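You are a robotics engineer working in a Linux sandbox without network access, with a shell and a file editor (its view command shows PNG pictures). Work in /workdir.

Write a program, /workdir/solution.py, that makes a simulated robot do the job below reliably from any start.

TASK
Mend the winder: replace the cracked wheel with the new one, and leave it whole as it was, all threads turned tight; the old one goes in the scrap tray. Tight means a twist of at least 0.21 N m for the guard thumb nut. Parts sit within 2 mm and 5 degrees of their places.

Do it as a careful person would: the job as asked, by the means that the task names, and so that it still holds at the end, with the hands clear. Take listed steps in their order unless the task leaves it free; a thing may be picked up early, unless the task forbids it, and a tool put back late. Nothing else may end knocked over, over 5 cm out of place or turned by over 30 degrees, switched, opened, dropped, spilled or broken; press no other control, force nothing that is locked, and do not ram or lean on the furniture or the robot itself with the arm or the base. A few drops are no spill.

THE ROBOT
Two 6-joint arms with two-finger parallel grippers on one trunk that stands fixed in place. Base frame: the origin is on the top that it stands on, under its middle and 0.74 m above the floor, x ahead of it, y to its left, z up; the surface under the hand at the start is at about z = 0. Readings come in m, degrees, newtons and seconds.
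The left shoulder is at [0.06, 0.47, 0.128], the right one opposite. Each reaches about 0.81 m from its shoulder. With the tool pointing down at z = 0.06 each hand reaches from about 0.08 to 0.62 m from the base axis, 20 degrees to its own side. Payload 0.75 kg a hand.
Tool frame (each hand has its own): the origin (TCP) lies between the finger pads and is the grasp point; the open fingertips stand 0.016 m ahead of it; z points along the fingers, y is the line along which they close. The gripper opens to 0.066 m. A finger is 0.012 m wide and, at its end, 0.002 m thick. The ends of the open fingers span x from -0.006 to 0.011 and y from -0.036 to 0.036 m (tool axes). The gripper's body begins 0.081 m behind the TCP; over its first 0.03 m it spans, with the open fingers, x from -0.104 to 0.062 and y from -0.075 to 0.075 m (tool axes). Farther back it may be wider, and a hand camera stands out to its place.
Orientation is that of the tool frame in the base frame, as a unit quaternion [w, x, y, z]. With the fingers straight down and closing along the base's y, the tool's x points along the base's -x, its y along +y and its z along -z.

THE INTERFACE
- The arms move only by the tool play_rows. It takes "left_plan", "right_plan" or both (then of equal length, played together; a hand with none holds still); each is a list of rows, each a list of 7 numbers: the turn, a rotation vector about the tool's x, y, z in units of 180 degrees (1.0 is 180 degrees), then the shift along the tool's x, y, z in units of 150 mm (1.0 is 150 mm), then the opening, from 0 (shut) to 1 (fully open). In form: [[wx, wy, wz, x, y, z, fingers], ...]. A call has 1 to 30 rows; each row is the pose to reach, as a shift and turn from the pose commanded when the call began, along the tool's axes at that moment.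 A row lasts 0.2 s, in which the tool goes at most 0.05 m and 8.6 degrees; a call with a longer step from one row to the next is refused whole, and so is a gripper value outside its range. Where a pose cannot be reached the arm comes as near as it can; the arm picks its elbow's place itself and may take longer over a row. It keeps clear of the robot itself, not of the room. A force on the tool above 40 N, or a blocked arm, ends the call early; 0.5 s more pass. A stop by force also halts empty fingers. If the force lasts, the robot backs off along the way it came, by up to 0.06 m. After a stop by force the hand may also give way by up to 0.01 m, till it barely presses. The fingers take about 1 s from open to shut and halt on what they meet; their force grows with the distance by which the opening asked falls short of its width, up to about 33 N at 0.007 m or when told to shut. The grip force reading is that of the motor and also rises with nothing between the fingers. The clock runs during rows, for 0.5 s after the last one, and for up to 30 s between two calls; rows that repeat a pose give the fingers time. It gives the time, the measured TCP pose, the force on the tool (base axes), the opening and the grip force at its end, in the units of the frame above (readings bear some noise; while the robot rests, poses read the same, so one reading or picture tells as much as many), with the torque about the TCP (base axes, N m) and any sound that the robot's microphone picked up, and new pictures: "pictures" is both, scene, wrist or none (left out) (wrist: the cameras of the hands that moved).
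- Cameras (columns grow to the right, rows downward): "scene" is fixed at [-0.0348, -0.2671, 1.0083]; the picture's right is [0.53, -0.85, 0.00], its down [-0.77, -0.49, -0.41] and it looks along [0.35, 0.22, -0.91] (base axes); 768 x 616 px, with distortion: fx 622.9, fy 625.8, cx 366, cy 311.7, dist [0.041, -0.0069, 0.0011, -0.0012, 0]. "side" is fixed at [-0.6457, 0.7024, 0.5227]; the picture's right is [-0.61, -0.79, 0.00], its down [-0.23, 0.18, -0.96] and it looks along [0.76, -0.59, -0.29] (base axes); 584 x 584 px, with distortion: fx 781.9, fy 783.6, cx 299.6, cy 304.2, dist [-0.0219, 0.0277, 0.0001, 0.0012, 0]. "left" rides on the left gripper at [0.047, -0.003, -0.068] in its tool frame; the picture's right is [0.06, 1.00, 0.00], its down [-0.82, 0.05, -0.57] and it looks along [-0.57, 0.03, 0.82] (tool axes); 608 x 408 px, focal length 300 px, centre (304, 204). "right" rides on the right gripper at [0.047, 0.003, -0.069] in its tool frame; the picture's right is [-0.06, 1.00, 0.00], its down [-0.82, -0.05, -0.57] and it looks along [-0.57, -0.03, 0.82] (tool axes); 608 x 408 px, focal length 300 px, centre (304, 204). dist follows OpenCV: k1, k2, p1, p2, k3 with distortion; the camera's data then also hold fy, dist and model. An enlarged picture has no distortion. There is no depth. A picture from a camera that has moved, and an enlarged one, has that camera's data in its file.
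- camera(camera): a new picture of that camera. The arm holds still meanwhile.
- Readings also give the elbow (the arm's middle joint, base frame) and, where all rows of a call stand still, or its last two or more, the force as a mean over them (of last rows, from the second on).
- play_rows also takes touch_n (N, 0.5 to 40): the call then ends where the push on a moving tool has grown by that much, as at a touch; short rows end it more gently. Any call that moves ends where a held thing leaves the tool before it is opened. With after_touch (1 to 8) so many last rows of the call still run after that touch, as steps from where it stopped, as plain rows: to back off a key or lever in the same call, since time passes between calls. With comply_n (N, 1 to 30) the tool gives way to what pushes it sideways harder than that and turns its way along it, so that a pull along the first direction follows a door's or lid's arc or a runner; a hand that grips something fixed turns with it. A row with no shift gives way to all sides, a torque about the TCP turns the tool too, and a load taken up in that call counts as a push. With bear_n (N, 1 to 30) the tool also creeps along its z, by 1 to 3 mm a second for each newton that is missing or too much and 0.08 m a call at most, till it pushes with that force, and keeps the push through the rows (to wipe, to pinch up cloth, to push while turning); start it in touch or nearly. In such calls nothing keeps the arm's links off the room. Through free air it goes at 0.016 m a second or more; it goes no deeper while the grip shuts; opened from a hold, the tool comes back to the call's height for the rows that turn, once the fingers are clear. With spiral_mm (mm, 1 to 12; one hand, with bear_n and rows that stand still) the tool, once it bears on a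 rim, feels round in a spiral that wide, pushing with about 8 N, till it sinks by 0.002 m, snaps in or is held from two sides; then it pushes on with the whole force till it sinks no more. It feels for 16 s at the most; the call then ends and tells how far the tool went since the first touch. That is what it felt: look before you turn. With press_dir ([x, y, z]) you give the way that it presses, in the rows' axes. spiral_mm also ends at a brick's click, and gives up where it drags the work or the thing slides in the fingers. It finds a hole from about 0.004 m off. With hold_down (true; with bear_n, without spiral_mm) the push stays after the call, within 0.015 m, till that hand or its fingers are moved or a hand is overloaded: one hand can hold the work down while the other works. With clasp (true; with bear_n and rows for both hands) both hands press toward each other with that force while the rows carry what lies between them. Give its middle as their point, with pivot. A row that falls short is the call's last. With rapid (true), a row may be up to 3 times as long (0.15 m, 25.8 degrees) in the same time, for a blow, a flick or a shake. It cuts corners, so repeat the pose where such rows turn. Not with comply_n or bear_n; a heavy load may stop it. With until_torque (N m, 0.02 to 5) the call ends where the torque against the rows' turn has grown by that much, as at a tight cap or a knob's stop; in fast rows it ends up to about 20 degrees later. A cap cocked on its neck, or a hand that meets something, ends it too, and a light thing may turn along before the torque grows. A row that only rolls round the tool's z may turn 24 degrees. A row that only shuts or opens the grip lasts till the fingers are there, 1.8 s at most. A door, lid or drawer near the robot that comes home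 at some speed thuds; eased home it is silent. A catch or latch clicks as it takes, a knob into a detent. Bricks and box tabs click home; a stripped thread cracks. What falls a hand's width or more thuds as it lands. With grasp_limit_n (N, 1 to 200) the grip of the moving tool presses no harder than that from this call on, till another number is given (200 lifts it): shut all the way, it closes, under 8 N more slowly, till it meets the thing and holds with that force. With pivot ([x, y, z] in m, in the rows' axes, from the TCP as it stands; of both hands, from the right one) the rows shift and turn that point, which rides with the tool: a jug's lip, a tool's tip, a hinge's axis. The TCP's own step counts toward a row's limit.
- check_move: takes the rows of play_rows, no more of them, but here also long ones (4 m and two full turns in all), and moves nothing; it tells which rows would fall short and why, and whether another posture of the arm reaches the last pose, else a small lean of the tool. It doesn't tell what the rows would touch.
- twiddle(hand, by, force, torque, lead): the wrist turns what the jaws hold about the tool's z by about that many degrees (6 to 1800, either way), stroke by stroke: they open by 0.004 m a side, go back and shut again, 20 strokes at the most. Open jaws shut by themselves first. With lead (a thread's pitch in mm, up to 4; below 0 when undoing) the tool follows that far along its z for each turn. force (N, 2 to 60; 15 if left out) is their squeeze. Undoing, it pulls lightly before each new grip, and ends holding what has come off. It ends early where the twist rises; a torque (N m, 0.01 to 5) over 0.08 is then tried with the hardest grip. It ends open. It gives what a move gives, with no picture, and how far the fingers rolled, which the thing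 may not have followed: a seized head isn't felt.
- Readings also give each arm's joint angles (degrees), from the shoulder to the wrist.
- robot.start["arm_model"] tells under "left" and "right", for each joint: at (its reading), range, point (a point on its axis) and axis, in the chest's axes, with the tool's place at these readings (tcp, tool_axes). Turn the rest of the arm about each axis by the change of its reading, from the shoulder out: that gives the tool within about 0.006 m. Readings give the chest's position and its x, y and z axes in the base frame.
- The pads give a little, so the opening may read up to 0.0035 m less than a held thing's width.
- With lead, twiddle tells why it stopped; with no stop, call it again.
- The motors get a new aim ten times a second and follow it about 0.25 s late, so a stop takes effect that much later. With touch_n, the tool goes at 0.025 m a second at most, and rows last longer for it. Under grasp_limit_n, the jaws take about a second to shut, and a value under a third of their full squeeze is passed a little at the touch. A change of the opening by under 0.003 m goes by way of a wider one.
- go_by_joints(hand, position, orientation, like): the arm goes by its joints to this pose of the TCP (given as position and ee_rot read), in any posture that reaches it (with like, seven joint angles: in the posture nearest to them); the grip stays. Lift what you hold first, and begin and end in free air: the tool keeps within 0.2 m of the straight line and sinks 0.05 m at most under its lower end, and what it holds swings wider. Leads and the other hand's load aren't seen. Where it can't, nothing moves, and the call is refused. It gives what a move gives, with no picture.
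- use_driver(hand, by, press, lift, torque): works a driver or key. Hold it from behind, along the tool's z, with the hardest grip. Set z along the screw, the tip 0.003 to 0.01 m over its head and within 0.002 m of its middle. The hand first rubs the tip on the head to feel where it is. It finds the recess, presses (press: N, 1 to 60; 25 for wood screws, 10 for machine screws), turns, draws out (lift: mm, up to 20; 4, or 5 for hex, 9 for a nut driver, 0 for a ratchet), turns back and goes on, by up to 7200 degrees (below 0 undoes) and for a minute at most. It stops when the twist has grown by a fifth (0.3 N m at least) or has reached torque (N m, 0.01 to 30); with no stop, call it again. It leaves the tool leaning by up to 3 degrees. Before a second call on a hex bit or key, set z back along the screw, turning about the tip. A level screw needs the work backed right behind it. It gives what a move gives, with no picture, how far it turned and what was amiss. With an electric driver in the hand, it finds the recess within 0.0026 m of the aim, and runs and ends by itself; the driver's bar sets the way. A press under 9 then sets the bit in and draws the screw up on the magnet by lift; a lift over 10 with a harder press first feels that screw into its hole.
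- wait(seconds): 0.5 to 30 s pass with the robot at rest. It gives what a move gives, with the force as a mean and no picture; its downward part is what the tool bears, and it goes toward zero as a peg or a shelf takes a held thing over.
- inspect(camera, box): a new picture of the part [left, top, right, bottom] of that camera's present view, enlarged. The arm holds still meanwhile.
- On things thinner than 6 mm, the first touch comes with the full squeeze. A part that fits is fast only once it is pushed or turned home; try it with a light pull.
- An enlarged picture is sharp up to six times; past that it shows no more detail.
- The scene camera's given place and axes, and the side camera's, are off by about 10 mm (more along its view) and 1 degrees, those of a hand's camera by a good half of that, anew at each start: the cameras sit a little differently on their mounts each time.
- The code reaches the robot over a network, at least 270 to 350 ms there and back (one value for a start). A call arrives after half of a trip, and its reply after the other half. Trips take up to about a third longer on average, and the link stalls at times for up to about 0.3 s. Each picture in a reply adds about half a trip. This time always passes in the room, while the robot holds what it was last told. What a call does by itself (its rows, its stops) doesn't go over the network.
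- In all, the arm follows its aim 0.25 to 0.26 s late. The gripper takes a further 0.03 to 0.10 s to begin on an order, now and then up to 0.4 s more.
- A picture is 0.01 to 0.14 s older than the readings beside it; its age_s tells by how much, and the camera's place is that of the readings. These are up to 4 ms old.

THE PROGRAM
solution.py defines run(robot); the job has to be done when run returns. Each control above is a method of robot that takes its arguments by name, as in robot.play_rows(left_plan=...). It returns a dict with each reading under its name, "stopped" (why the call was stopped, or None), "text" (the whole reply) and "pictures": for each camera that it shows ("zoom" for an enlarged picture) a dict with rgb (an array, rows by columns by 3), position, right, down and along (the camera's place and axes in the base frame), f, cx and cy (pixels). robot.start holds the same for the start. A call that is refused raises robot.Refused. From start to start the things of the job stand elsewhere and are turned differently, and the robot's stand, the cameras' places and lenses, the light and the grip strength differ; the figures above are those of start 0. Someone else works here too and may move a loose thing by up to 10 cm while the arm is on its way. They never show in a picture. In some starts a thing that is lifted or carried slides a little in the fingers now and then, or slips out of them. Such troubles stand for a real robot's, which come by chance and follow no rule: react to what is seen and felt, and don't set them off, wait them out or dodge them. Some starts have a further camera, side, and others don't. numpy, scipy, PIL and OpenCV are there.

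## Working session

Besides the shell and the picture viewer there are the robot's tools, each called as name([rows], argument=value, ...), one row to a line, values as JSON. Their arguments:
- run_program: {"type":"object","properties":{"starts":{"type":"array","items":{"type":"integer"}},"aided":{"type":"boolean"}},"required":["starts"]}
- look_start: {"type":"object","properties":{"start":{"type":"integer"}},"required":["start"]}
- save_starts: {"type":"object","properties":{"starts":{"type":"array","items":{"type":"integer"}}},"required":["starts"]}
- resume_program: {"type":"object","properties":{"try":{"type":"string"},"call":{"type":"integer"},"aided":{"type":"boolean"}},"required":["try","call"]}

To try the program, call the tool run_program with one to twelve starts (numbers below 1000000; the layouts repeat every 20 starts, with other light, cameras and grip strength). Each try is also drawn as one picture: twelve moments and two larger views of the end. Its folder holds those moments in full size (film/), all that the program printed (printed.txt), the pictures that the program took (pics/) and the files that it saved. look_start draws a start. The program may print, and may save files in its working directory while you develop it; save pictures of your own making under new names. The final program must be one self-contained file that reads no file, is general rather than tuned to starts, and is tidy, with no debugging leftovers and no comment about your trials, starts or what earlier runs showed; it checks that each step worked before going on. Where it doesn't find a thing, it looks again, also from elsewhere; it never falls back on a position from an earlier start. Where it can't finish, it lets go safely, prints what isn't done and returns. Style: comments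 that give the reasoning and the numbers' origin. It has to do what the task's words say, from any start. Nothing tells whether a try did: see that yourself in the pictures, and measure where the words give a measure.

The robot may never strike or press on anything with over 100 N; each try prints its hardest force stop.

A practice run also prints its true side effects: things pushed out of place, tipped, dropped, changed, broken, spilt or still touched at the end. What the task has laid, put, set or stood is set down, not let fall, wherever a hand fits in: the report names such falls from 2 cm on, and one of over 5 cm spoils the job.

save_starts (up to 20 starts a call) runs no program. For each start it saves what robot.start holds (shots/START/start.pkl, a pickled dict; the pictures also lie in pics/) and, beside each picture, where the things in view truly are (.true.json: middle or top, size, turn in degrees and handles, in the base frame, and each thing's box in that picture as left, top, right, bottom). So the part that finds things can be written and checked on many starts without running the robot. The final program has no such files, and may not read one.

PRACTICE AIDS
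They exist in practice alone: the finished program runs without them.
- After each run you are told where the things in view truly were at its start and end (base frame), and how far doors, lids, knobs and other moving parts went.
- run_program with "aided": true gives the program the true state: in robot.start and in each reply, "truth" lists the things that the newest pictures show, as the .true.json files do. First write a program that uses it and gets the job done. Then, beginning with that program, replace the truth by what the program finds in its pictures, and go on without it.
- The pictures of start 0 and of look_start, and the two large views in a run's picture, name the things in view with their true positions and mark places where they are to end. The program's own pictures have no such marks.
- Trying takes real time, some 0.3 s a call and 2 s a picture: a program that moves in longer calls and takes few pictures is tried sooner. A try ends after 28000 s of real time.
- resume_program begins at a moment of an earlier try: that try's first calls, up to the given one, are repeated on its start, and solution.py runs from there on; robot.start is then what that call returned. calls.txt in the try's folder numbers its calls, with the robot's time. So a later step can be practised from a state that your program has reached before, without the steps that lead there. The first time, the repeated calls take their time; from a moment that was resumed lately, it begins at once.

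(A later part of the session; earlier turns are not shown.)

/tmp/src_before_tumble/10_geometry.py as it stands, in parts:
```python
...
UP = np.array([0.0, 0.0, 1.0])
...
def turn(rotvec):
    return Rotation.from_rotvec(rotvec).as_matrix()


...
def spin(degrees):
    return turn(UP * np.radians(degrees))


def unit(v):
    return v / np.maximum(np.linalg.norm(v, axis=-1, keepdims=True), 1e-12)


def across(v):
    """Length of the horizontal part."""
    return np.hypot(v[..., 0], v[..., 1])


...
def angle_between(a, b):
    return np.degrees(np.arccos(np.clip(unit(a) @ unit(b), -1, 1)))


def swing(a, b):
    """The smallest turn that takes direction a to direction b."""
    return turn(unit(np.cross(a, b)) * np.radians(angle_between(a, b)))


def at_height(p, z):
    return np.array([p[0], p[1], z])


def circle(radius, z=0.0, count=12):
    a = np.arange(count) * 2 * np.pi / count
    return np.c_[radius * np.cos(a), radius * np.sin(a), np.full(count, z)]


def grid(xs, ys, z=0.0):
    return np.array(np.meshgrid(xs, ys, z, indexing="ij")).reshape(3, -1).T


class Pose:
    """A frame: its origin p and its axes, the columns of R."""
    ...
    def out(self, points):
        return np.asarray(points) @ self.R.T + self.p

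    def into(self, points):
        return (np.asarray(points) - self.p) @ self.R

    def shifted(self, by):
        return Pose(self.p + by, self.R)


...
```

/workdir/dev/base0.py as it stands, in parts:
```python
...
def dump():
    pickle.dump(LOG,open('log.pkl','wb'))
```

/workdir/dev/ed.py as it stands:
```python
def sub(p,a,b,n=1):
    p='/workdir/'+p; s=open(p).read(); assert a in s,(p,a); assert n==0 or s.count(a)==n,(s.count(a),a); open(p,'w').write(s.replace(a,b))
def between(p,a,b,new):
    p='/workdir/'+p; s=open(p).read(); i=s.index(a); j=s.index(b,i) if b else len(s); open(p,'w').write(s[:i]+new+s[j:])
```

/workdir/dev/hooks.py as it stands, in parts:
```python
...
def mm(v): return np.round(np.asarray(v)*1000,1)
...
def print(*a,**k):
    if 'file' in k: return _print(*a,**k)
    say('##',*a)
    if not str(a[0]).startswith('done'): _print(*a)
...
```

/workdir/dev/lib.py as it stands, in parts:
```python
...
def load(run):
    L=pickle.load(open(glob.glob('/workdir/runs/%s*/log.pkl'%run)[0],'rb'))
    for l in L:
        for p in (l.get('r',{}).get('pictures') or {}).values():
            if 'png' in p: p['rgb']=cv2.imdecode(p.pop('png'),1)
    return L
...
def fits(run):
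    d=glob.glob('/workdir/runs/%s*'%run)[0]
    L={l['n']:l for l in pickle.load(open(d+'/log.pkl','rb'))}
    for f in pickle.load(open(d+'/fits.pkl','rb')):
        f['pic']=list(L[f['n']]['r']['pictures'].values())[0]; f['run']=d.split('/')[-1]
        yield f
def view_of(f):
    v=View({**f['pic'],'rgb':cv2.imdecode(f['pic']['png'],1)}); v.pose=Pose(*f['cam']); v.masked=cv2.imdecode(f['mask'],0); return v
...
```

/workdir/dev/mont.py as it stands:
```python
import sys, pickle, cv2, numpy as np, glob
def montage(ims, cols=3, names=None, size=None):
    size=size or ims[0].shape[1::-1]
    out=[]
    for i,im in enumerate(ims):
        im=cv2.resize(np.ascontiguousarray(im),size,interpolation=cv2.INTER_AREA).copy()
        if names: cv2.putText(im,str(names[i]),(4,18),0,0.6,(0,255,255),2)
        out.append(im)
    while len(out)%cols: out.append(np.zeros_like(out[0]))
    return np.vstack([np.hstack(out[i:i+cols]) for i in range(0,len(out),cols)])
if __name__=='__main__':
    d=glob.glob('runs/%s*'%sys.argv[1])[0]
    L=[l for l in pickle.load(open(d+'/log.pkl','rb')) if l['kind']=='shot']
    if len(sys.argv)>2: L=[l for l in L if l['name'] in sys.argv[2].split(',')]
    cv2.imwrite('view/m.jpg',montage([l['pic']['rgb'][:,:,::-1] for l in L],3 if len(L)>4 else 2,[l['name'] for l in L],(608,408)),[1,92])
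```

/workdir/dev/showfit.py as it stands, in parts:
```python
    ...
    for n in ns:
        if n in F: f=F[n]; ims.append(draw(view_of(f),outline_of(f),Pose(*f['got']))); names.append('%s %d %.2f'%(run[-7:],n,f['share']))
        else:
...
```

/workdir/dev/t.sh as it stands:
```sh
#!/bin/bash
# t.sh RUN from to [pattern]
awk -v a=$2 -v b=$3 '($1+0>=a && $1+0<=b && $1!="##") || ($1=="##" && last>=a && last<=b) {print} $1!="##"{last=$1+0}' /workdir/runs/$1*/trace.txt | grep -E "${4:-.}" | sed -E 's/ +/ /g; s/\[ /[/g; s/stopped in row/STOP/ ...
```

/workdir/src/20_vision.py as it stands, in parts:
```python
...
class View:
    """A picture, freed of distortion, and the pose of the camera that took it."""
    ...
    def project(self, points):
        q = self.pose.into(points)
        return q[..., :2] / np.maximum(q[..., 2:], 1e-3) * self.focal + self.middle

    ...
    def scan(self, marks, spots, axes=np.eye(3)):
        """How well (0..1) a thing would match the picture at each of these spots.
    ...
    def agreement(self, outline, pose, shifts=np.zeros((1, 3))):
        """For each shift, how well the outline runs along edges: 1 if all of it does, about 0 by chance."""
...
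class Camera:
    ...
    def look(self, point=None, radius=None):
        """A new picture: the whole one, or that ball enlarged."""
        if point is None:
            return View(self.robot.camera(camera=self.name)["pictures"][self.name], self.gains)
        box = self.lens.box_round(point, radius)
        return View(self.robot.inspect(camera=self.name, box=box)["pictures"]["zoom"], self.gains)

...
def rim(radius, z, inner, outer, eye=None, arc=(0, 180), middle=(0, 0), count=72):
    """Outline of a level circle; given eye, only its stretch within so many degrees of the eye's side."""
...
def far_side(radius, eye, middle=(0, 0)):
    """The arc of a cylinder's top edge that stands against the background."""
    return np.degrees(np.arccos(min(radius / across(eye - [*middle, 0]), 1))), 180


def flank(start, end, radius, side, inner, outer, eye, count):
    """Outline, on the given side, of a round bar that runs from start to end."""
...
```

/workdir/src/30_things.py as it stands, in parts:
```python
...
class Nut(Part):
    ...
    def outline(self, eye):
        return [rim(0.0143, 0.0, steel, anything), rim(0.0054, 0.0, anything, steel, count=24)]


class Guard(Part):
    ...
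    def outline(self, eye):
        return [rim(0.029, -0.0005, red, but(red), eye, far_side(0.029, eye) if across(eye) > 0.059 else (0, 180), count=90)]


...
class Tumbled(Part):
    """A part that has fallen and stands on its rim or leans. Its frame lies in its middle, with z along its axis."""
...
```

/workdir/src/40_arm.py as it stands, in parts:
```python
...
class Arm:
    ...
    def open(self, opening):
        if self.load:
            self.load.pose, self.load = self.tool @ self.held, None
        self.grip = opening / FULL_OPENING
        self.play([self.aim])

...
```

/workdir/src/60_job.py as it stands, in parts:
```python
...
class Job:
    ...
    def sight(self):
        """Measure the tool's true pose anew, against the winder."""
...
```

View /workdir/view/m.jpg

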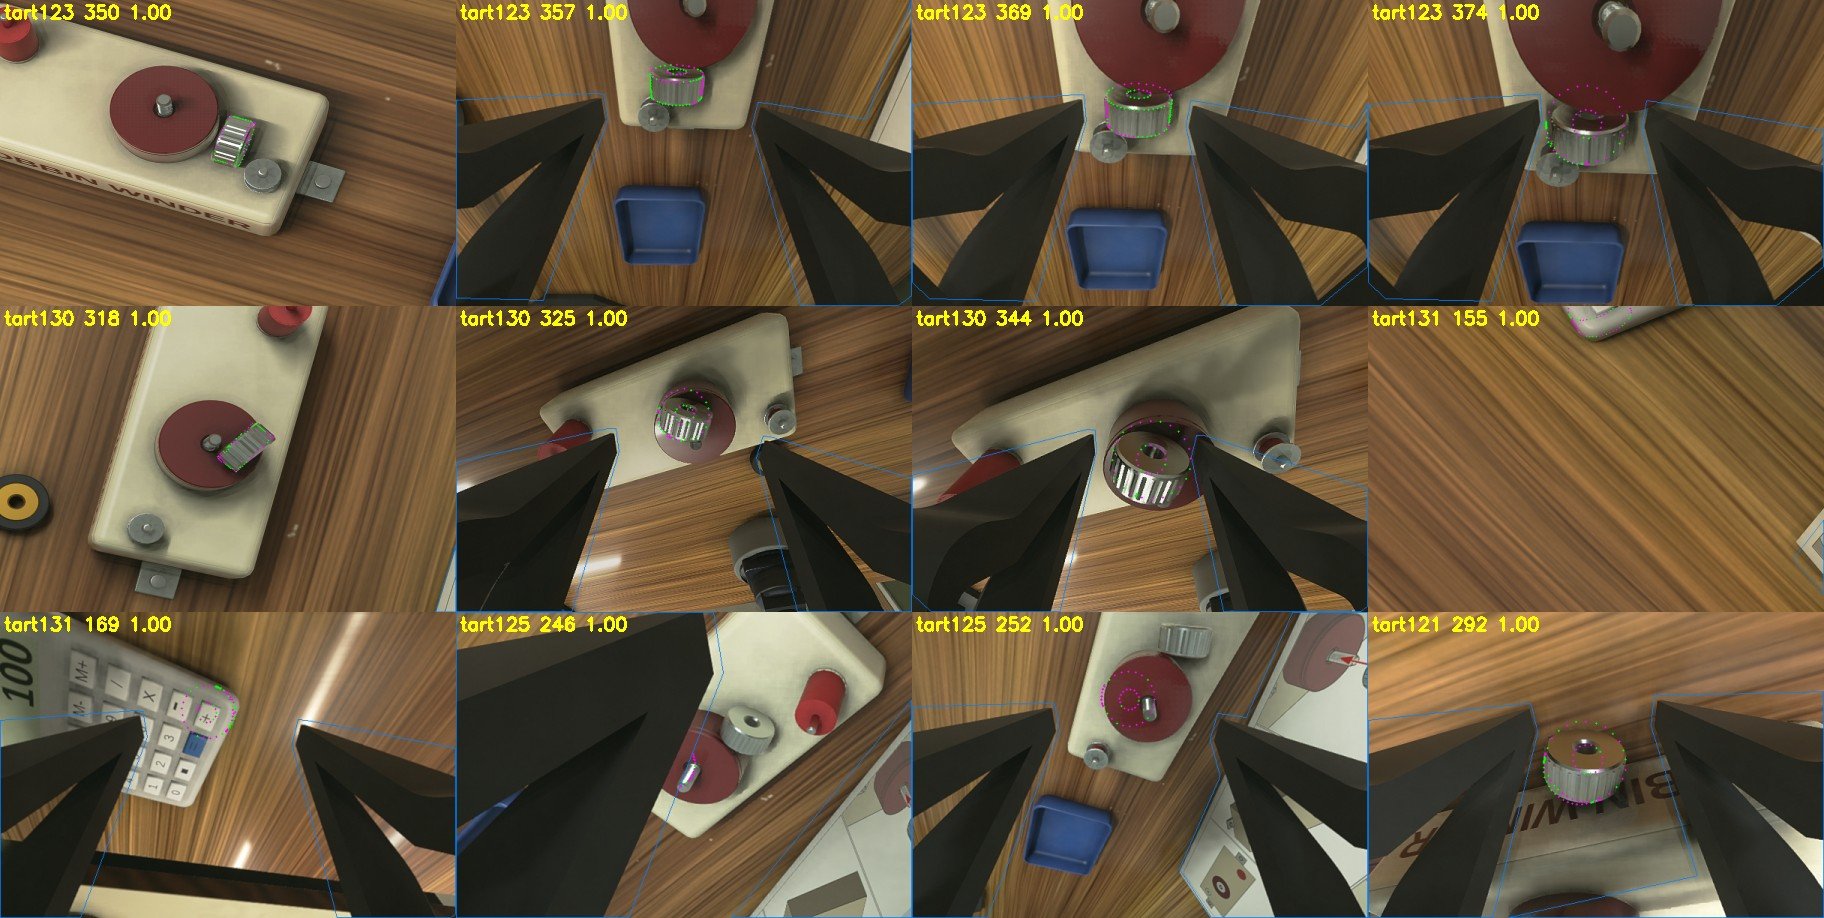

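```bash
cd /workdir && cat > dev/tumset.py <<'E'
from lib import *
# every picture in which the program looked for the nut, with the truth
import sys
S=[]
for d in sorted(glob.glob('runs/024*')+glob.glob('runs/025*')+glob.glob('runs/02[6-9]*')+glob.glob('runs/03*')):
    try: LL=pickle.load(open(d+'/log.pkl','rb'))
    except Exception: continue
    tr={}; last=None; sp=None
    for l in LL:
        for t in l['r'].get('truth') or []:
            if t['name']=='guard thumb nut' and 'centre' in t: last={**t,'n':l['n']}
            if t['name']=='wheel guard' and sp is None and 'centre' in t: sp=at_height(t['centre'],0)
        tr[l['n']]=last
    for f in fits(d[5:]):
        if 'thumb nut' not in f['kind'] or 'measure_load' in f['where'] or 'grip_nut' in f['where'] or not tr[f['n']]: continue
        t=tr[f['n']]; true=np.array(t['centre'])-sp+f['W'][0]; g=f['guess'][0]-(0 if 'tumbled' in f['kind'] else UP*0.0075)
        near=across(true-g)<0.018 and t['n']>=f['n']-1
        tum=15<t['tilt']<165
        if 'tumbled' not in f['kind']: continue
        S.append(dict(run=f['run'],n=f['n'],where=f['where'],pic=f['pic'],cam=f['cam'],mask=f['mask'],guess=f['guess'],true=true,tilt=t['tilt'],yaw=(t['yaw']+90)%180,label='tum' if near and tum else 'flat' if near else 'no' if across(true-g)>0.03 else 'edge'))
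from collections import Counter
print(Counter(s['label'] for s in S)); print(Counter((s['run'],s['tilt']) for s in S if s['label']=='tum'))
pickle.dump(S,open('dev/tumset.pkl','wb'))
E
python3 dev/tumset.py; cat dev/tum1.py | head -30
```

```text
Counter({'no': 306, 'tum': 99, 'edge': 15, 'flat': 5})
Counter({('025_start124', 90): 25, ('025_start131', 90): 22, ('025_start130', 90): 11, ('025_start125', 90): 10, ('025_start127', 90): 10, ('025_start121', 90): 7, ('025_start123', 38): 6, ('025_start123', 90): 4, ('025_start129', 90): 4})
from lib import *
import sys,time
src=open('dev/tum0.py').read(); exec(src[src.index('TRUE='):src.index('ims=[]')])
PX=float(sys.argv[1]); ims=[];names=[]
def small(pic,c):
    k=PX*1000/(pic['f']/np.linalg.norm(c-np.array(pic['position']))); im=cv2.resize(pic['rgb'],None,fx=k,fy=k,interpolation=cv2.INTER_AREA); k=im.shape[1]/pic['rgb'].shape[1]
    return View({**pic,'rgb':im,'f':pic['f']*k,'fy':pic.get('fy',pic['f'])*k,'cx':pic['cx']*k,'cy':pic['cy']*k})
def tumble(v,outline,c): return outline.__self__.make_out(lambda *a:v,Pose(c))
for run,(name,ns) in S.items():
    L={l['n']:l for l in load(run.strip())}
    for n in ns:
        r=L[n]['r']; t=[t for t in r['truth'] if t['name']==name][0]; v=View(r['pictures']['zoom']); part=parts()[TRUE[name]]; sh=Tumbled(part)
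        uv=np.array(UV[n],float)/[456,306]*v.size; ray=v.pose.R@unit(np.r_[(uv-v.middle)/v.focal,1]); c=v.pose.p+ray*np.linalg.norm(np.array(t['centre'])-v.pose.p)
        w=small(r['pictures']['zoom'],c); t0=time.time(); s,pose=tumble(w,sh.outline,c); t1=time.time()-t0
        far=[tumble(w,sh.outline,c+v.pose.R[:,0]*d*(2*part.radius+0.005))[0] for d in (-1,1)]
        d=lambda p:'t%3.0f y%4.0f'%(angle_between(p.R[:,2],UP),bearing(p.R[:,2])%180)
        print(run[7:],n,name[-5:],'true',t['tilt'],(t['yaw']+90)%180,'| %.2f'%s,d(pose),mm(pose.p-c)[:2],'beside',np.round(far,2),'%.1fs'%t1)
        ims.append(draw(v,sh.outline,pose)); names.append('%s %.2f'%(n,s))
cv2.imwrite('view/m.jpg',montage(ims,4,names,(456,306)),[1,88])
```

```bash
cd /workdir && cat > dev/tum2.py <<'E'
from lib import *
import sys,time
S=pickle.load(open('dev/tumset.pkl','rb')); sh=Tumbled(Nut())
def crop(v,im,p,r=0.04):
    c=v.project(p); h=int(r*v.focal[0]/np.linalg.norm(p-v.pose.p)); im=cv2.copyMakeBorder(im,h*2,h*2,h*2,h*2,cv2.BORDER_CONSTANT); c=np.clip(c,-h+1,v.size+h-1).astype(int)+2*h
    return im[c[1]-h:c[1]+h,c[0]-h:c[0]+h]
if __name__=='__main__':
    P=[s for s in S if s['label']=='tum']; ims=[];names=[]
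    for s in P[::2][:50]:
        v=view_of(s); pose=Pose(s['true'],spin(s['yaw'])@turn([0,np.radians(s['tilt']),0]))
        im=v.rgb[:,:,::-1].astype(np.uint8).copy()
        for st in sh.outline(pose.into(v.pose.p)):
            for u in v.project(pose.out(st[0])): cv2.circle(im,(int(u[0]),int(u[1])),1,(0,255,0),-1)
        ims.append(crop(v,im,s['true'])); names.append('%s %d'%(s['run'][-3:],s['n']))
    cv2.imwrite('view/m.jpg',montage(ims,10,names,(190,190)),[1,90])
E
python3 dev/tum2.py && echo ok
```

```text
ok
```

View /workdir/view/m.jpg

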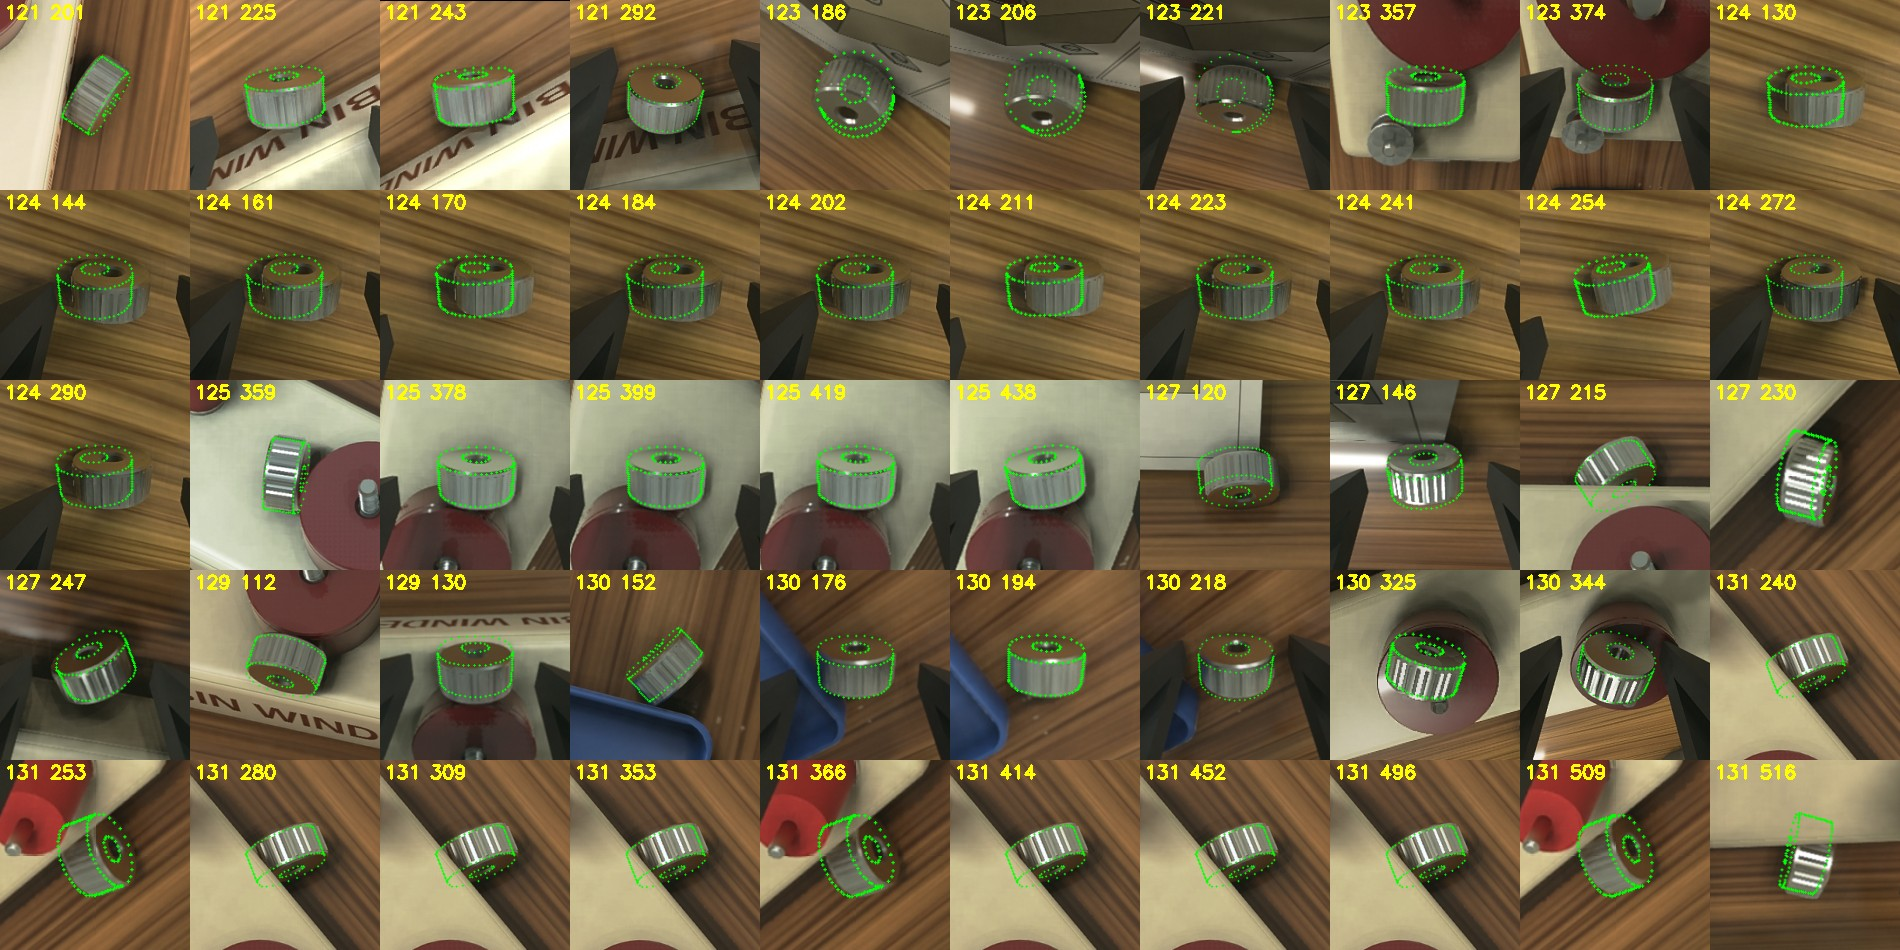

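```bash
cd /workdir && cat > dev/tum3.py <<'E'
from tum2 import *
from multiprocessing import Pool
import os
KN=int(os.environ.get('KN',5)); FAR=int(os.environ.get('FAR',0)); PR=float(os.environ.get('PR',0.08))
class T(Tumbled):
    def outline(self, eye):
        either, sideways = (anything, anything), np.cross(UP, eye)
        face, far = np.copysign(self.part.height / 2, eye[2]), far_side(self.radius, eye)
        ends = np.outer((0.85 * face, -0.85 * face), UP)
        ribs = [spin(a) @ unit(at_height(eye, 0)) * self.radius for a in np.linspace(-50,50,KN)]
        return ([flank(*ends, self.radius, side, *either, eye, 12) for side in (sideways, -sideways)]
                + [rim(self.radius, z, *either, eye, (0, far[0]), count=48) for z in ends[:, 2]]
                + [(np.linspace(*(0.6*ends+r),5),np.tile(UP,(5,1)),np.tile(r,(5,1)),*either) for r in ribs]
                + [rim(self.radius - 0.0005, face, *either, eye, far, count=24)]*FAR
                + [rim(self.part.inset, face, *either, count=12)])
    def rate(self, view, pose, shifts):
        band = rim(self.radius, 0, anything, anything, pose.into(view.pose.p), (0, 60), count=24)[0]
        colour = view.scan([(self.part.colour, np.vstack([band+UP*0.004,band-UP*0.004]))], pose.p + shifts, pose.R)
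        shifts=shifts[colour>=min(0.6,colour.max())]; colour=colour[colour>=min(0.6,colour.max())]
        score = view.agreement(self.outline, pose, shifts)*colour - PR*min(abs(pose.R[2,2])*3,1)
        return score.max(), pose.shifted(shifts[score.argmax()])
    def make_out(self, look, guess):
        view = look(guess.p, 0.1); sight=swing(UP,guess.p-view.pose.p); 
        side=np.linspace(-0.012,0.012,17); shifts=grid(side,side,(-0.01,0,0.01))@sight.T
        found=[self.rate(view,Pose(guess.p, spin(yaw) @ turn([0, np.radians(tilt), 0])),shifts) for yaw,tilt,_ in grid(range(0,180,10),(30,50,70,90,110,130,150))]
        fine=grid((-1,-.5,0,.5,1),(-1,-.5,0,.5,1),(-4,0,4))@sight.T*0.001
        out=[]
        for s,pose in sorted(found,key=lambda f:-f[0])[:5]:
            for _ in range(2):
                s,pose=max((self.rate(view,Pose(pose.p,spin(a)@pose.R@turn([0,np.radians(b),0])),fine) for a,b,_ in grid((-4,0,4),(-6,0,6))),key=lambda f:f[0])
            out.append((s,pose))
        return max(out,key=lambda f:f[0])
sh=T(Nut())
def one(s):
    v=view_of(s); t=time.time(); sc,pose=sh.make_out(lambda *a:v,Pose(s['guess'][0]))
    ax=[spin(s['yaw'])@turn([0,np.radians(k*s['tilt']),0])@UP for k in (1,-1)]
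    return sc,pose,min(min(angle_between(a,pose.R[:,2]),angle_between(-a,pose.R[:,2])) for a in ax),time.time()-t
if __name__=='__main__':
    seen=set(); U=[]
    for s in S:
        key=(s['run'],tuple(np.round(s['guess'][0]/0.004)),tuple(np.round(s['cam'][0]/0.01)))
        if key not in seen and s['label'] in('tum','no','flat'): seen.add(key); U.append(s)
    with Pool(2) as p: R=p.map(one,U,4)
    print('time',np.mean([r[3] for r in R]))
    P=[(s,r) for s,r in zip(U,R) if s['label']=='tum']; N=sorted([(s,r) for s,r in zip(U,R) if s['label']!='tum'],key=lambda x:-x[1][0])
    print(' '.join('%s:%d %.2f/%.0f/%s'%(s['run'][-3:],s['n'],r[0],r[2],mm(r[1].p-s['true']).round().astype(int).tolist()) for s,r in P).replace(', ',','))
    print(len(N),'neg',' '.join('%s %.2f'%(s['label'],r[0]) for s,r in N[:20]))
    ims=[];names=[]
    for s,r in sorted(P,key=lambda x:x[1][0]-x[1][2]/100)[:20]+N[:20]:
        v=view_of(s); im=v.rgb[:,:,::-1].astype(np.uint8).copy(); pose=r[1]
        for st in sh.outline(pose.into(v.pose.p)):
            for u in v.project(pose.out(st[0])): cv2.circle(im,(int(u[0]),int(u[1])),1,(0,255,0),-1)
        ims.append(crop(v,im,pose.p)); names.append('%s %d %.2f'%(s['run'][-3:],s['n'],r[0]))
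    cv2.imwrite('view/m.jpg',montage(ims,10,names,(190,190)),[1,90])
E
export OMP_NUM_THREADS=1 OPENBLAS_NUM_THREADS=1; time python3 dev/tum3.py
```

```text
time 0.8270197709401449
121:201 0.50/8/[1,0,5] 121:207 0.50/0/[-1,-1,0] 121:225 0.58/66/[-5,1,8] 121:243 0.48/0/[-2,-1,2] 121:255 0.54/0/[0,-1,0] 121:292 0.64/2/[0,-1,0] 123:180 0.43/32/[2,-6,1] 123:186 0.39/15/[11,-1,-22] 123:198 0.43/15/[14,6,-2] 123:206 0.30/24/[-4,-1,-5] 123:221 0.42/14/[13,-3,-13] 123:350 0.54/2/[2,-4,2] 123:357 0.53/67/[1,3,-1] 123:369 0.46/4/[0,2,5] 123:374 0.42/2/[-1,0,1] 124:125 0.51/0/[3,2,-9] 124:130 0.47/2/[-4,6,4] 124:142 0.34/60/[-1,9,-15] 124:144 0.36/2/[-4,6,6] 124:151 0.48/2/[-4,6,6] 124:163 0.36/2/[-2,6,4] 124:182 0.33/4/[-4,6,4] 124:191 0.52/2/[-4,7,4] 124:230 0.47/0/[-4,6,4] 124:247 0.38/2/[-4,5,5] 124:254 0.46/0/[-4,7,4] 124:279 0.47/0/[-5,6,8] 124:290 0.33/0/[-2,7,2] 124:292 0.34/2/[6,11,-11] 125:359 0.59/5/[-4,-5,19] 125:365 0.54/1/[0,6,15] 125:378 0.53/1/[-1,2,7] 125:386 0.51/9/[1,2,8] 125:399 0.51/1/[-1,7,15] 125:407 0.51/1/[0,6,15] 125:427 0.49/66/[-2,8,15] 125:438 0.57/60/[0,6,7] 125:445 0.54/54/[-3,8,13] 127:120 0.53/6/[-6,-2,10] 127:135 0.53/6/[2,1,-1] 127:146 0.77/68/[22,4,10] 127:150 0.62/2/[1,1,-2] 127:215 0.51/3/[-2,-2,9] 127:221 0.49/1/[-2,-2,9] 127:230 0.56/1/[3,2,6] 127:235 0.60/3/[0,0,4] 127:247 0.55/1/[1,2,4] 127:264 0.59/3/[1,3,3] 129:112 0.54/0/[2,0,-3] 129:118 0.56/0/[0,0,1] 129:130 0.55/0/[1,-1,2] 129:136 0.51/68/[8,12,-1] 130:152 0.55/6/[2,-2,10] 130:165 0.52/3/[-1,1,3] 130:176 0.47/3/[-1,2,2] 130:187 0.53/0/[-2,2,3] 130:194 0.56/2/[-2,1,4] 130:204 0.54/2/[-1,1,2] 130:218 0.48/2/[-3,3,3] 130:318 0.50/1/[1,-2,6] 130:325 0.58/1/[4,0,8] 130:337 0.62/3/[0,1,1] 130:344 0.57/6/[-2,2,-3] 131:151 0.40/2/[3,1,-4] 131:242 0.40/14/[6,4,-10] 131:253 0.32/24/[9,-8,-12]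 131:320 0.34/20/[7,-7,-10] 131:514 0.31/8/[10,0,-8] 131:516 0.32/12/[10,0,-8]
270 neg no 0.66 no 0.65 no 0.63 flat 0.62 no 0.61 flat 0.61 no 0.60 no 0.60 no 0.59 no 0.59 no 0.59 no 0.59 no 0.58 no 0.58 no 0.58 no 0.58 no 0.58 no 0.57 no 0.57 no 0.56
real	2m23.654s
user	4m39.574s
sys	0m1.597s
```

View /workdir/view/m.jpg

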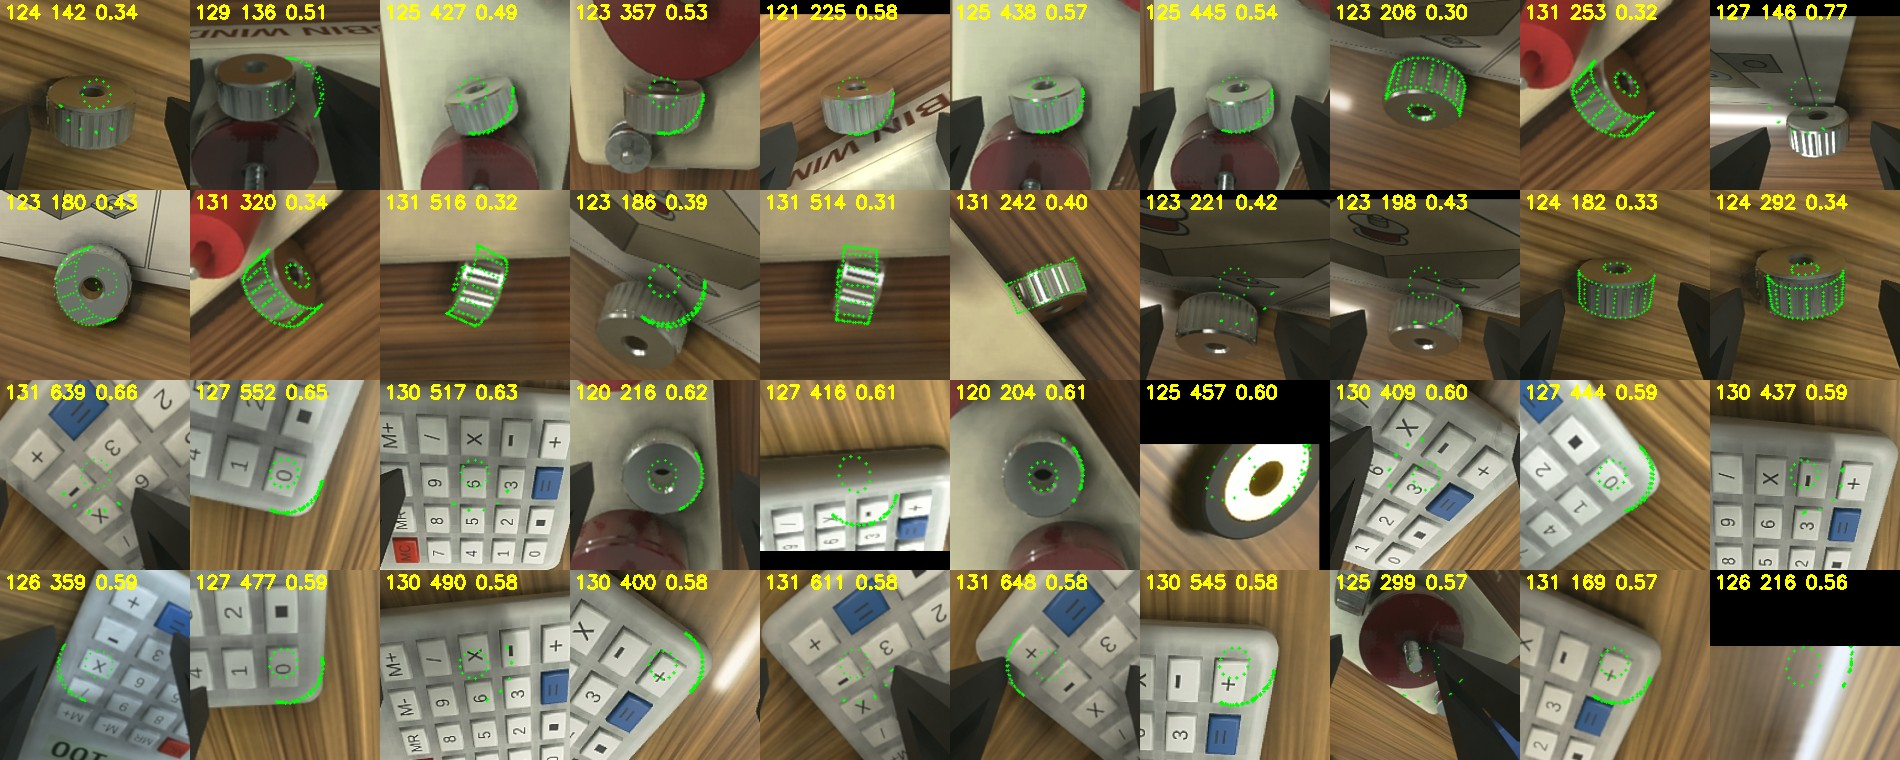

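```bash
cd /workdir && python3 - <<'E'
import sys; sys.path.insert(0,'dev')
from ed import *
between('dev/tum3.py',"        either, sideways","    def rate",'''        either, sideways = (anything, anything), np.cross(UP, eye)
        face, far = np.copysign(self.part.height / 2, eye[2]), far_side(self.radius, eye)
        ends = np.outer((0.85 * face, -0.85 * face), UP)
        near, inset = rim(self.radius, ends[0, 2], *either, eye, (0, far[0]), count=48), rim(self.part.inset, face, *either, count=12)
        if across(eye) < abs(eye[2]) * 0.7:
            return [rim(self.radius - 0.0005, face, *either, count=60), inset]
        ribs = [spin(a) @ unit(at_height(eye, 0)) * self.radius for a in np.linspace(-50,50,KN)]
        return ([flank(*ends, self.radius, side, *either, eye, 12) for side in (sideways, -sideways)]
                + [rim(self.radius, z, *either, eye, (0, far[0]), count=48) for z in ends[:, 2]]
                + [(np.linspace(*(0.6*ends+r),5),np.tile(UP,(5,1)),np.tile(r,(5,1)),*either) for r in ribs]
                + [rim(self.radius - 0.0005, face, *either, eye, far, count=24)]*FAR
                + [rim(self.part.inset, face, *either, count=12)])
''')
sub('dev/tum3.py',"(30,50,70,90,110,130,150)","(40,65,90,115,140)")
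sub('dev/tum3.py',"for s,r in P).replace(', ',','))","for s,r in P if r[0]<0.45 or r[2]>12 or abs(r[1].p-s['true']).max()>0.012).replace(', ',','),np.percentile([r[0] for s,r in P],[10,25,50,75]))")
E
export OMP_NUM_THREADS=1 OPENBLAS_NUM_THREADS=1; time python3 dev/tum3.py
```

```text
time 0.5685018642110459
123:180 0.42/33/[-1,-7,9] 123:186 0.35/14/[-1,0,-4] 123:198 0.27/22/[-2,0,1] 123:206 0.29/23/[-3,-1,-3] 123:221 0.31/17/[-2,0,1] 123:374 0.42/2/[-1,0,1] 124:142 0.33/0/[-3,6,4] 124:144 0.36/2/[-4,6,6] 124:163 0.36/2/[-2,6,4] 124:182 0.33/4/[-4,6,4] 124:247 0.38/2/[-4,5,5] 124:290 0.33/0/[-2,7,2] 124:292 0.34/2/[6,11,-11] 125:359 0.59/5/[-4,-5,19] 125:365 0.54/1/[0,6,15] 125:386 0.53/3/[0,6,15] 125:399 0.51/1/[-1,7,15] 125:407 0.51/1/[0,6,15] 129:136 0.37/2/[2,-1,1] 131:151 0.40/2/[3,1,-4] 131:242 0.39/2/[6,2,-14] 131:253 0.32/24/[9,-8,-12] 131:320 0.34/20/[7,-7,-10] 131:514 0.31/8/[10,0,-8] 131:516 0.32/12/[10,0,-8] [0.3306 0.4049 0.4988 0.5434]
270 neg flat 0.60 flat 0.57 flat 0.57 no 0.54 no 0.53 no 0.52 no 0.52 no 0.50 no 0.50 no 0.49 no 0.47 no 0.47 no 0.47 flat 0.47 no 0.47 no 0.47 no 0.46 no 0.46 no 0.46 no 0.46
real	1m39.819s
user	3m13.768s
sys	0m1.493s
```

View /workdir/view/m.jpg

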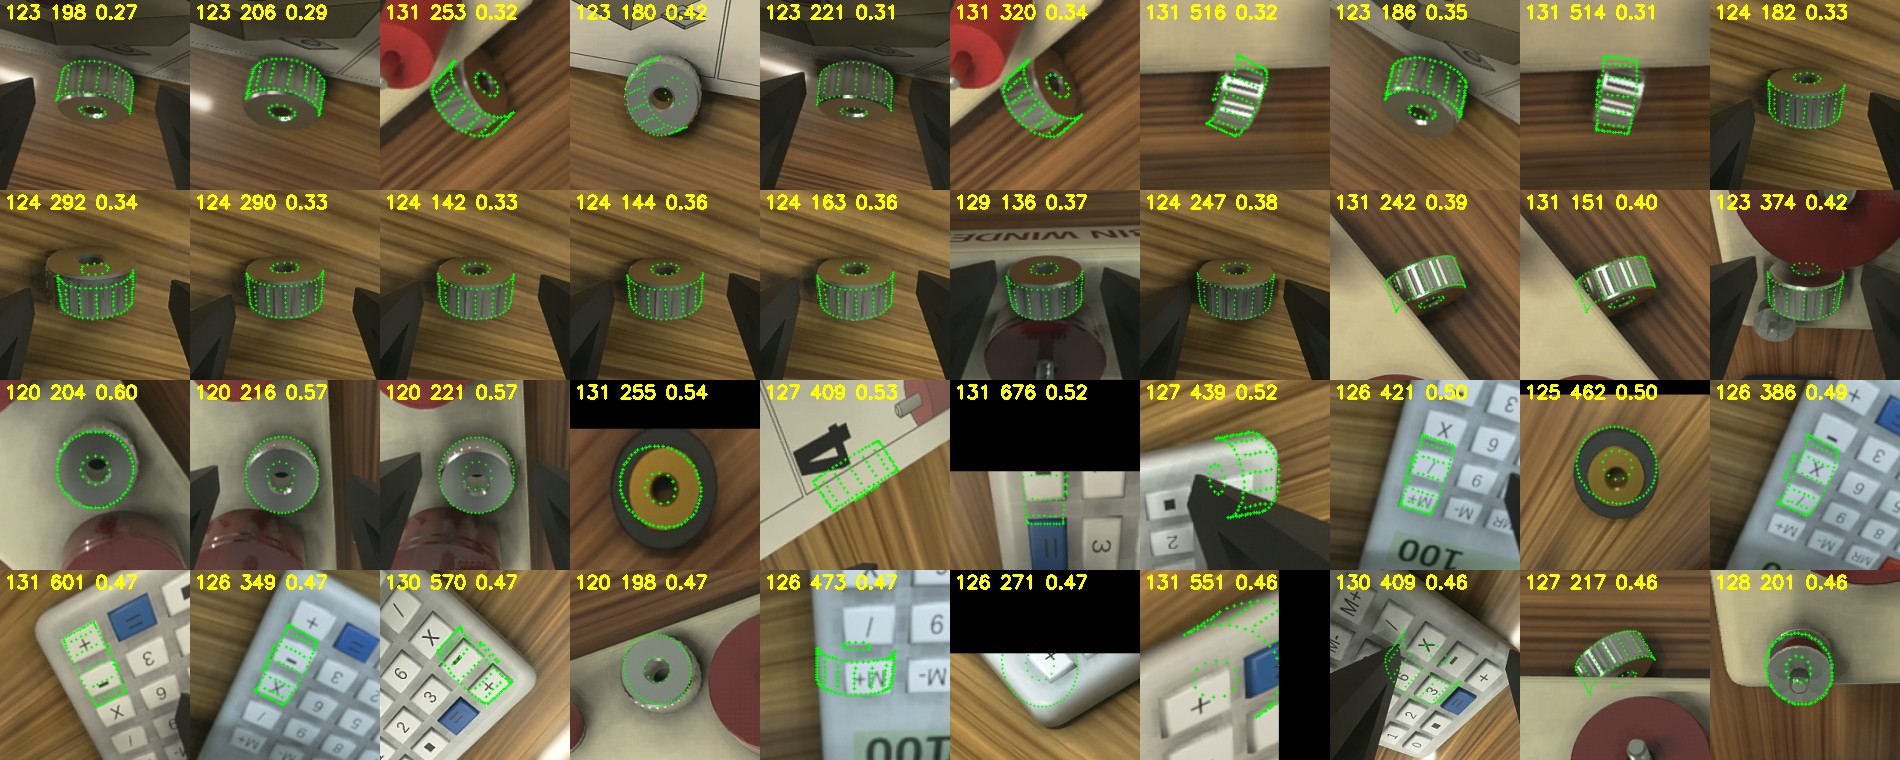

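```bash
cd /workdir && dev/t.sh 025_start120 178 206 "fit|scan" 200 | head -20; python3 - <<'E'
import sys; sys.path.insert(0,'dev')
from ed import *
sub('dev/tum3.py',"sh=T(Nut())","""sh=T(Nut())
FL=float(os.environ.get('FL',20))
def slopes(self):
    slope = (gaussian_filter(self.rgb, (1.5, 1.5, 0), (0, 1, 0)) + 1j * gaussian_filter(self.rgb, (1.5, 1.5, 0), (1, 0, 0)))
    return (slope ** 2).sum(2) / ((abs(slope) ** 2).sum(2) + FL)
View.slopes=cached_property(slopes); View.slopes.__set_name__(View,'slopes')""")
sub('dev/tum3.py',"s['label'] in('tum','no','flat')","s['label'] in('tum','no','flat') and (s['label']!='no' or across(s['guess'][0]-[0.2,0,0])<0.35)")
E
export OMP_NUM_THREADS=1 OPENBLAS_NUM_THREADS=1; FL=4 python3 dev/tum3.py
```

```text
 178 fit drops>measure_load thumb nut share 0.96 moved [-0.1 -0.4 0.3] [0.1 0.1 -0. ] at [-129.6 -59.5 42.6] tilt 2.4 ERR [1.4 -0.5 -0.9] truetilt 178 held [0.2 0.1 4.9]
 188 scan find>find_part>candidates []
 188 scan find>find_part>candidates [1.0, 0.88, 0.8, 0.7, 0.58, 0.58]
 188 scan find>find_part>candidates [0.85, 0.72, 0.68, 0.6, 0.6, 0.58]
 189 fit find_part>confirm>make_out thumb nut share 0.32 moved [6.9 -0.3 1.9] [0. 0.2 0. ] at [19.4 43.6 64.1] tilt 0.2 ERR [-4.6 -3.4 2.6] truetilt 0
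 190 fit find_part>confirm>make_out thumb nut share 0.26 moved [2. -4. 0.2] [-0.1 -0.1 0. ] at [26.8 55.7 62.4] tilt 0.2 ERR [2.8 8.7 0.9] truetilt 0
 191 fit find_part>confirm>make_out thumb nut share 0.38 moved [-1.6 4.8 0.1] [0.1 -0.1 -0. ] at [26.8 36.4 62.3] tilt 0.1 ERR [2.8 -10.6 0.8] truetilt 0
 192 fit find_part>confirm>make_out thumb nut share 0.25 moved [0. 4.9 1.2] [0.3 0.1 0. ] at [2.8 66.9 63.4] tilt 0.3 ERR [-21.2 19.9 1.9] truetilt 0
 193 fit find_part>confirm>make_out thumb nut share 0.25 moved [-1.3 0.2 -0.8] [0.1 0.5 0. ] at [26.2 -36.1 61.4] tilt 0.5 ERR [2.2 -83.1 -0.1] truetilt 0
 194 fit find_part>confirm>make_out thumb nut share 0.27 moved [4.5 -1.3 0.6] [-0.3 0.2 0. ] at [-38.2 101.2 62.8] tilt 0.4 ERR [-62.2 54.2 1.3] truetilt 0
 195 fit find_part>confirm>make_out thumb nut share 0.22 moved [-1.3 2.3 -0.5] [-0.1 0.2 0. ] at [25.8 -68.1 61.7] tilt 0.2 ERR [1.8 -115.1 0.2] truetilt 0
 196 fit find_part>confirm>make_out thumb nut share 0.22 moved [0.3 4.7 1.1] [0.1 -0.3 -0. ] at [30.7 32.3 63.3] tilt 0.4 ERR [6.7 -14.7 1.8] truetilt 0
 197 scan find>find_part>candidates []
 197 scan find>find_part>candidates [1.0, 0.95, 0.95, 0.94, 0.77, 0.68]
 197 scan find>find_part>candidates [1.0, 1.0, 1.0, 1.0, 1.0, 0.96]
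 198 fit find_part>confirm>make_out tumbled thumb nut 0.58 at [22. 45. 62.] t150 y18 ERR [-2. -2. 8.] true 0 90.0
 203 fit pick>see>sight winder_outline share 0.87 moved [-0.7 1.7 -0.6] [0.5 0. 0. ] 
 204 fit see>confirm>make_out tumbled thumb nut 0.63 at [26. 49. 62.] t20 y72 ERR [2. 2. 8.] true 0 90.0
time 0.4877958665659398
123:180 0.47/33/[0,-7,7] 123:186 0.42/17/[-2,-3,-18] 123:198 0.35/24/[-3,-1,-3] 123:206 0.38/23/[-3,-1,-3] 123:221 0.40/19/[-3,0,-3] 123:350 0.61/2/[-10,-5,15] 124:182 0.47/25/[7,11,-6] 125:359 0.67/5/[-4,-5,19] 125:365 0.63/1/[0,6,15] 125:378 0.60/1/[0,7,14] 125:386 0.64/1/[0,7,19] 125:399 0.61/1/[-1,7,15] 125:407 0.61/1/[0,6,15] 125:438 0.54/1/[0,8,15] 131:242 0.45/2/[6,2,-14] 131:253 0.39/10/[7,-6,-9] 131:320 0.39/20/[7,-7,-10] 131:514 0.36/2/[13,-1,-11] 131:516 0.37/12/[10,-1,-8] [0.4194 0.5006 0.5903 0.6417]
93 neg flat 0.73 flat 0.71 flat 0.69 flat 0.65 no 0.62 no 0.57 no 0.57 no 0.57 no 0.53 no 0.51 no 0.49 no 0.49 no 0.47 no 0.47 no 0.47 no 0.45 no 0.45 no 0.44 no 0.44 no 0.44
```

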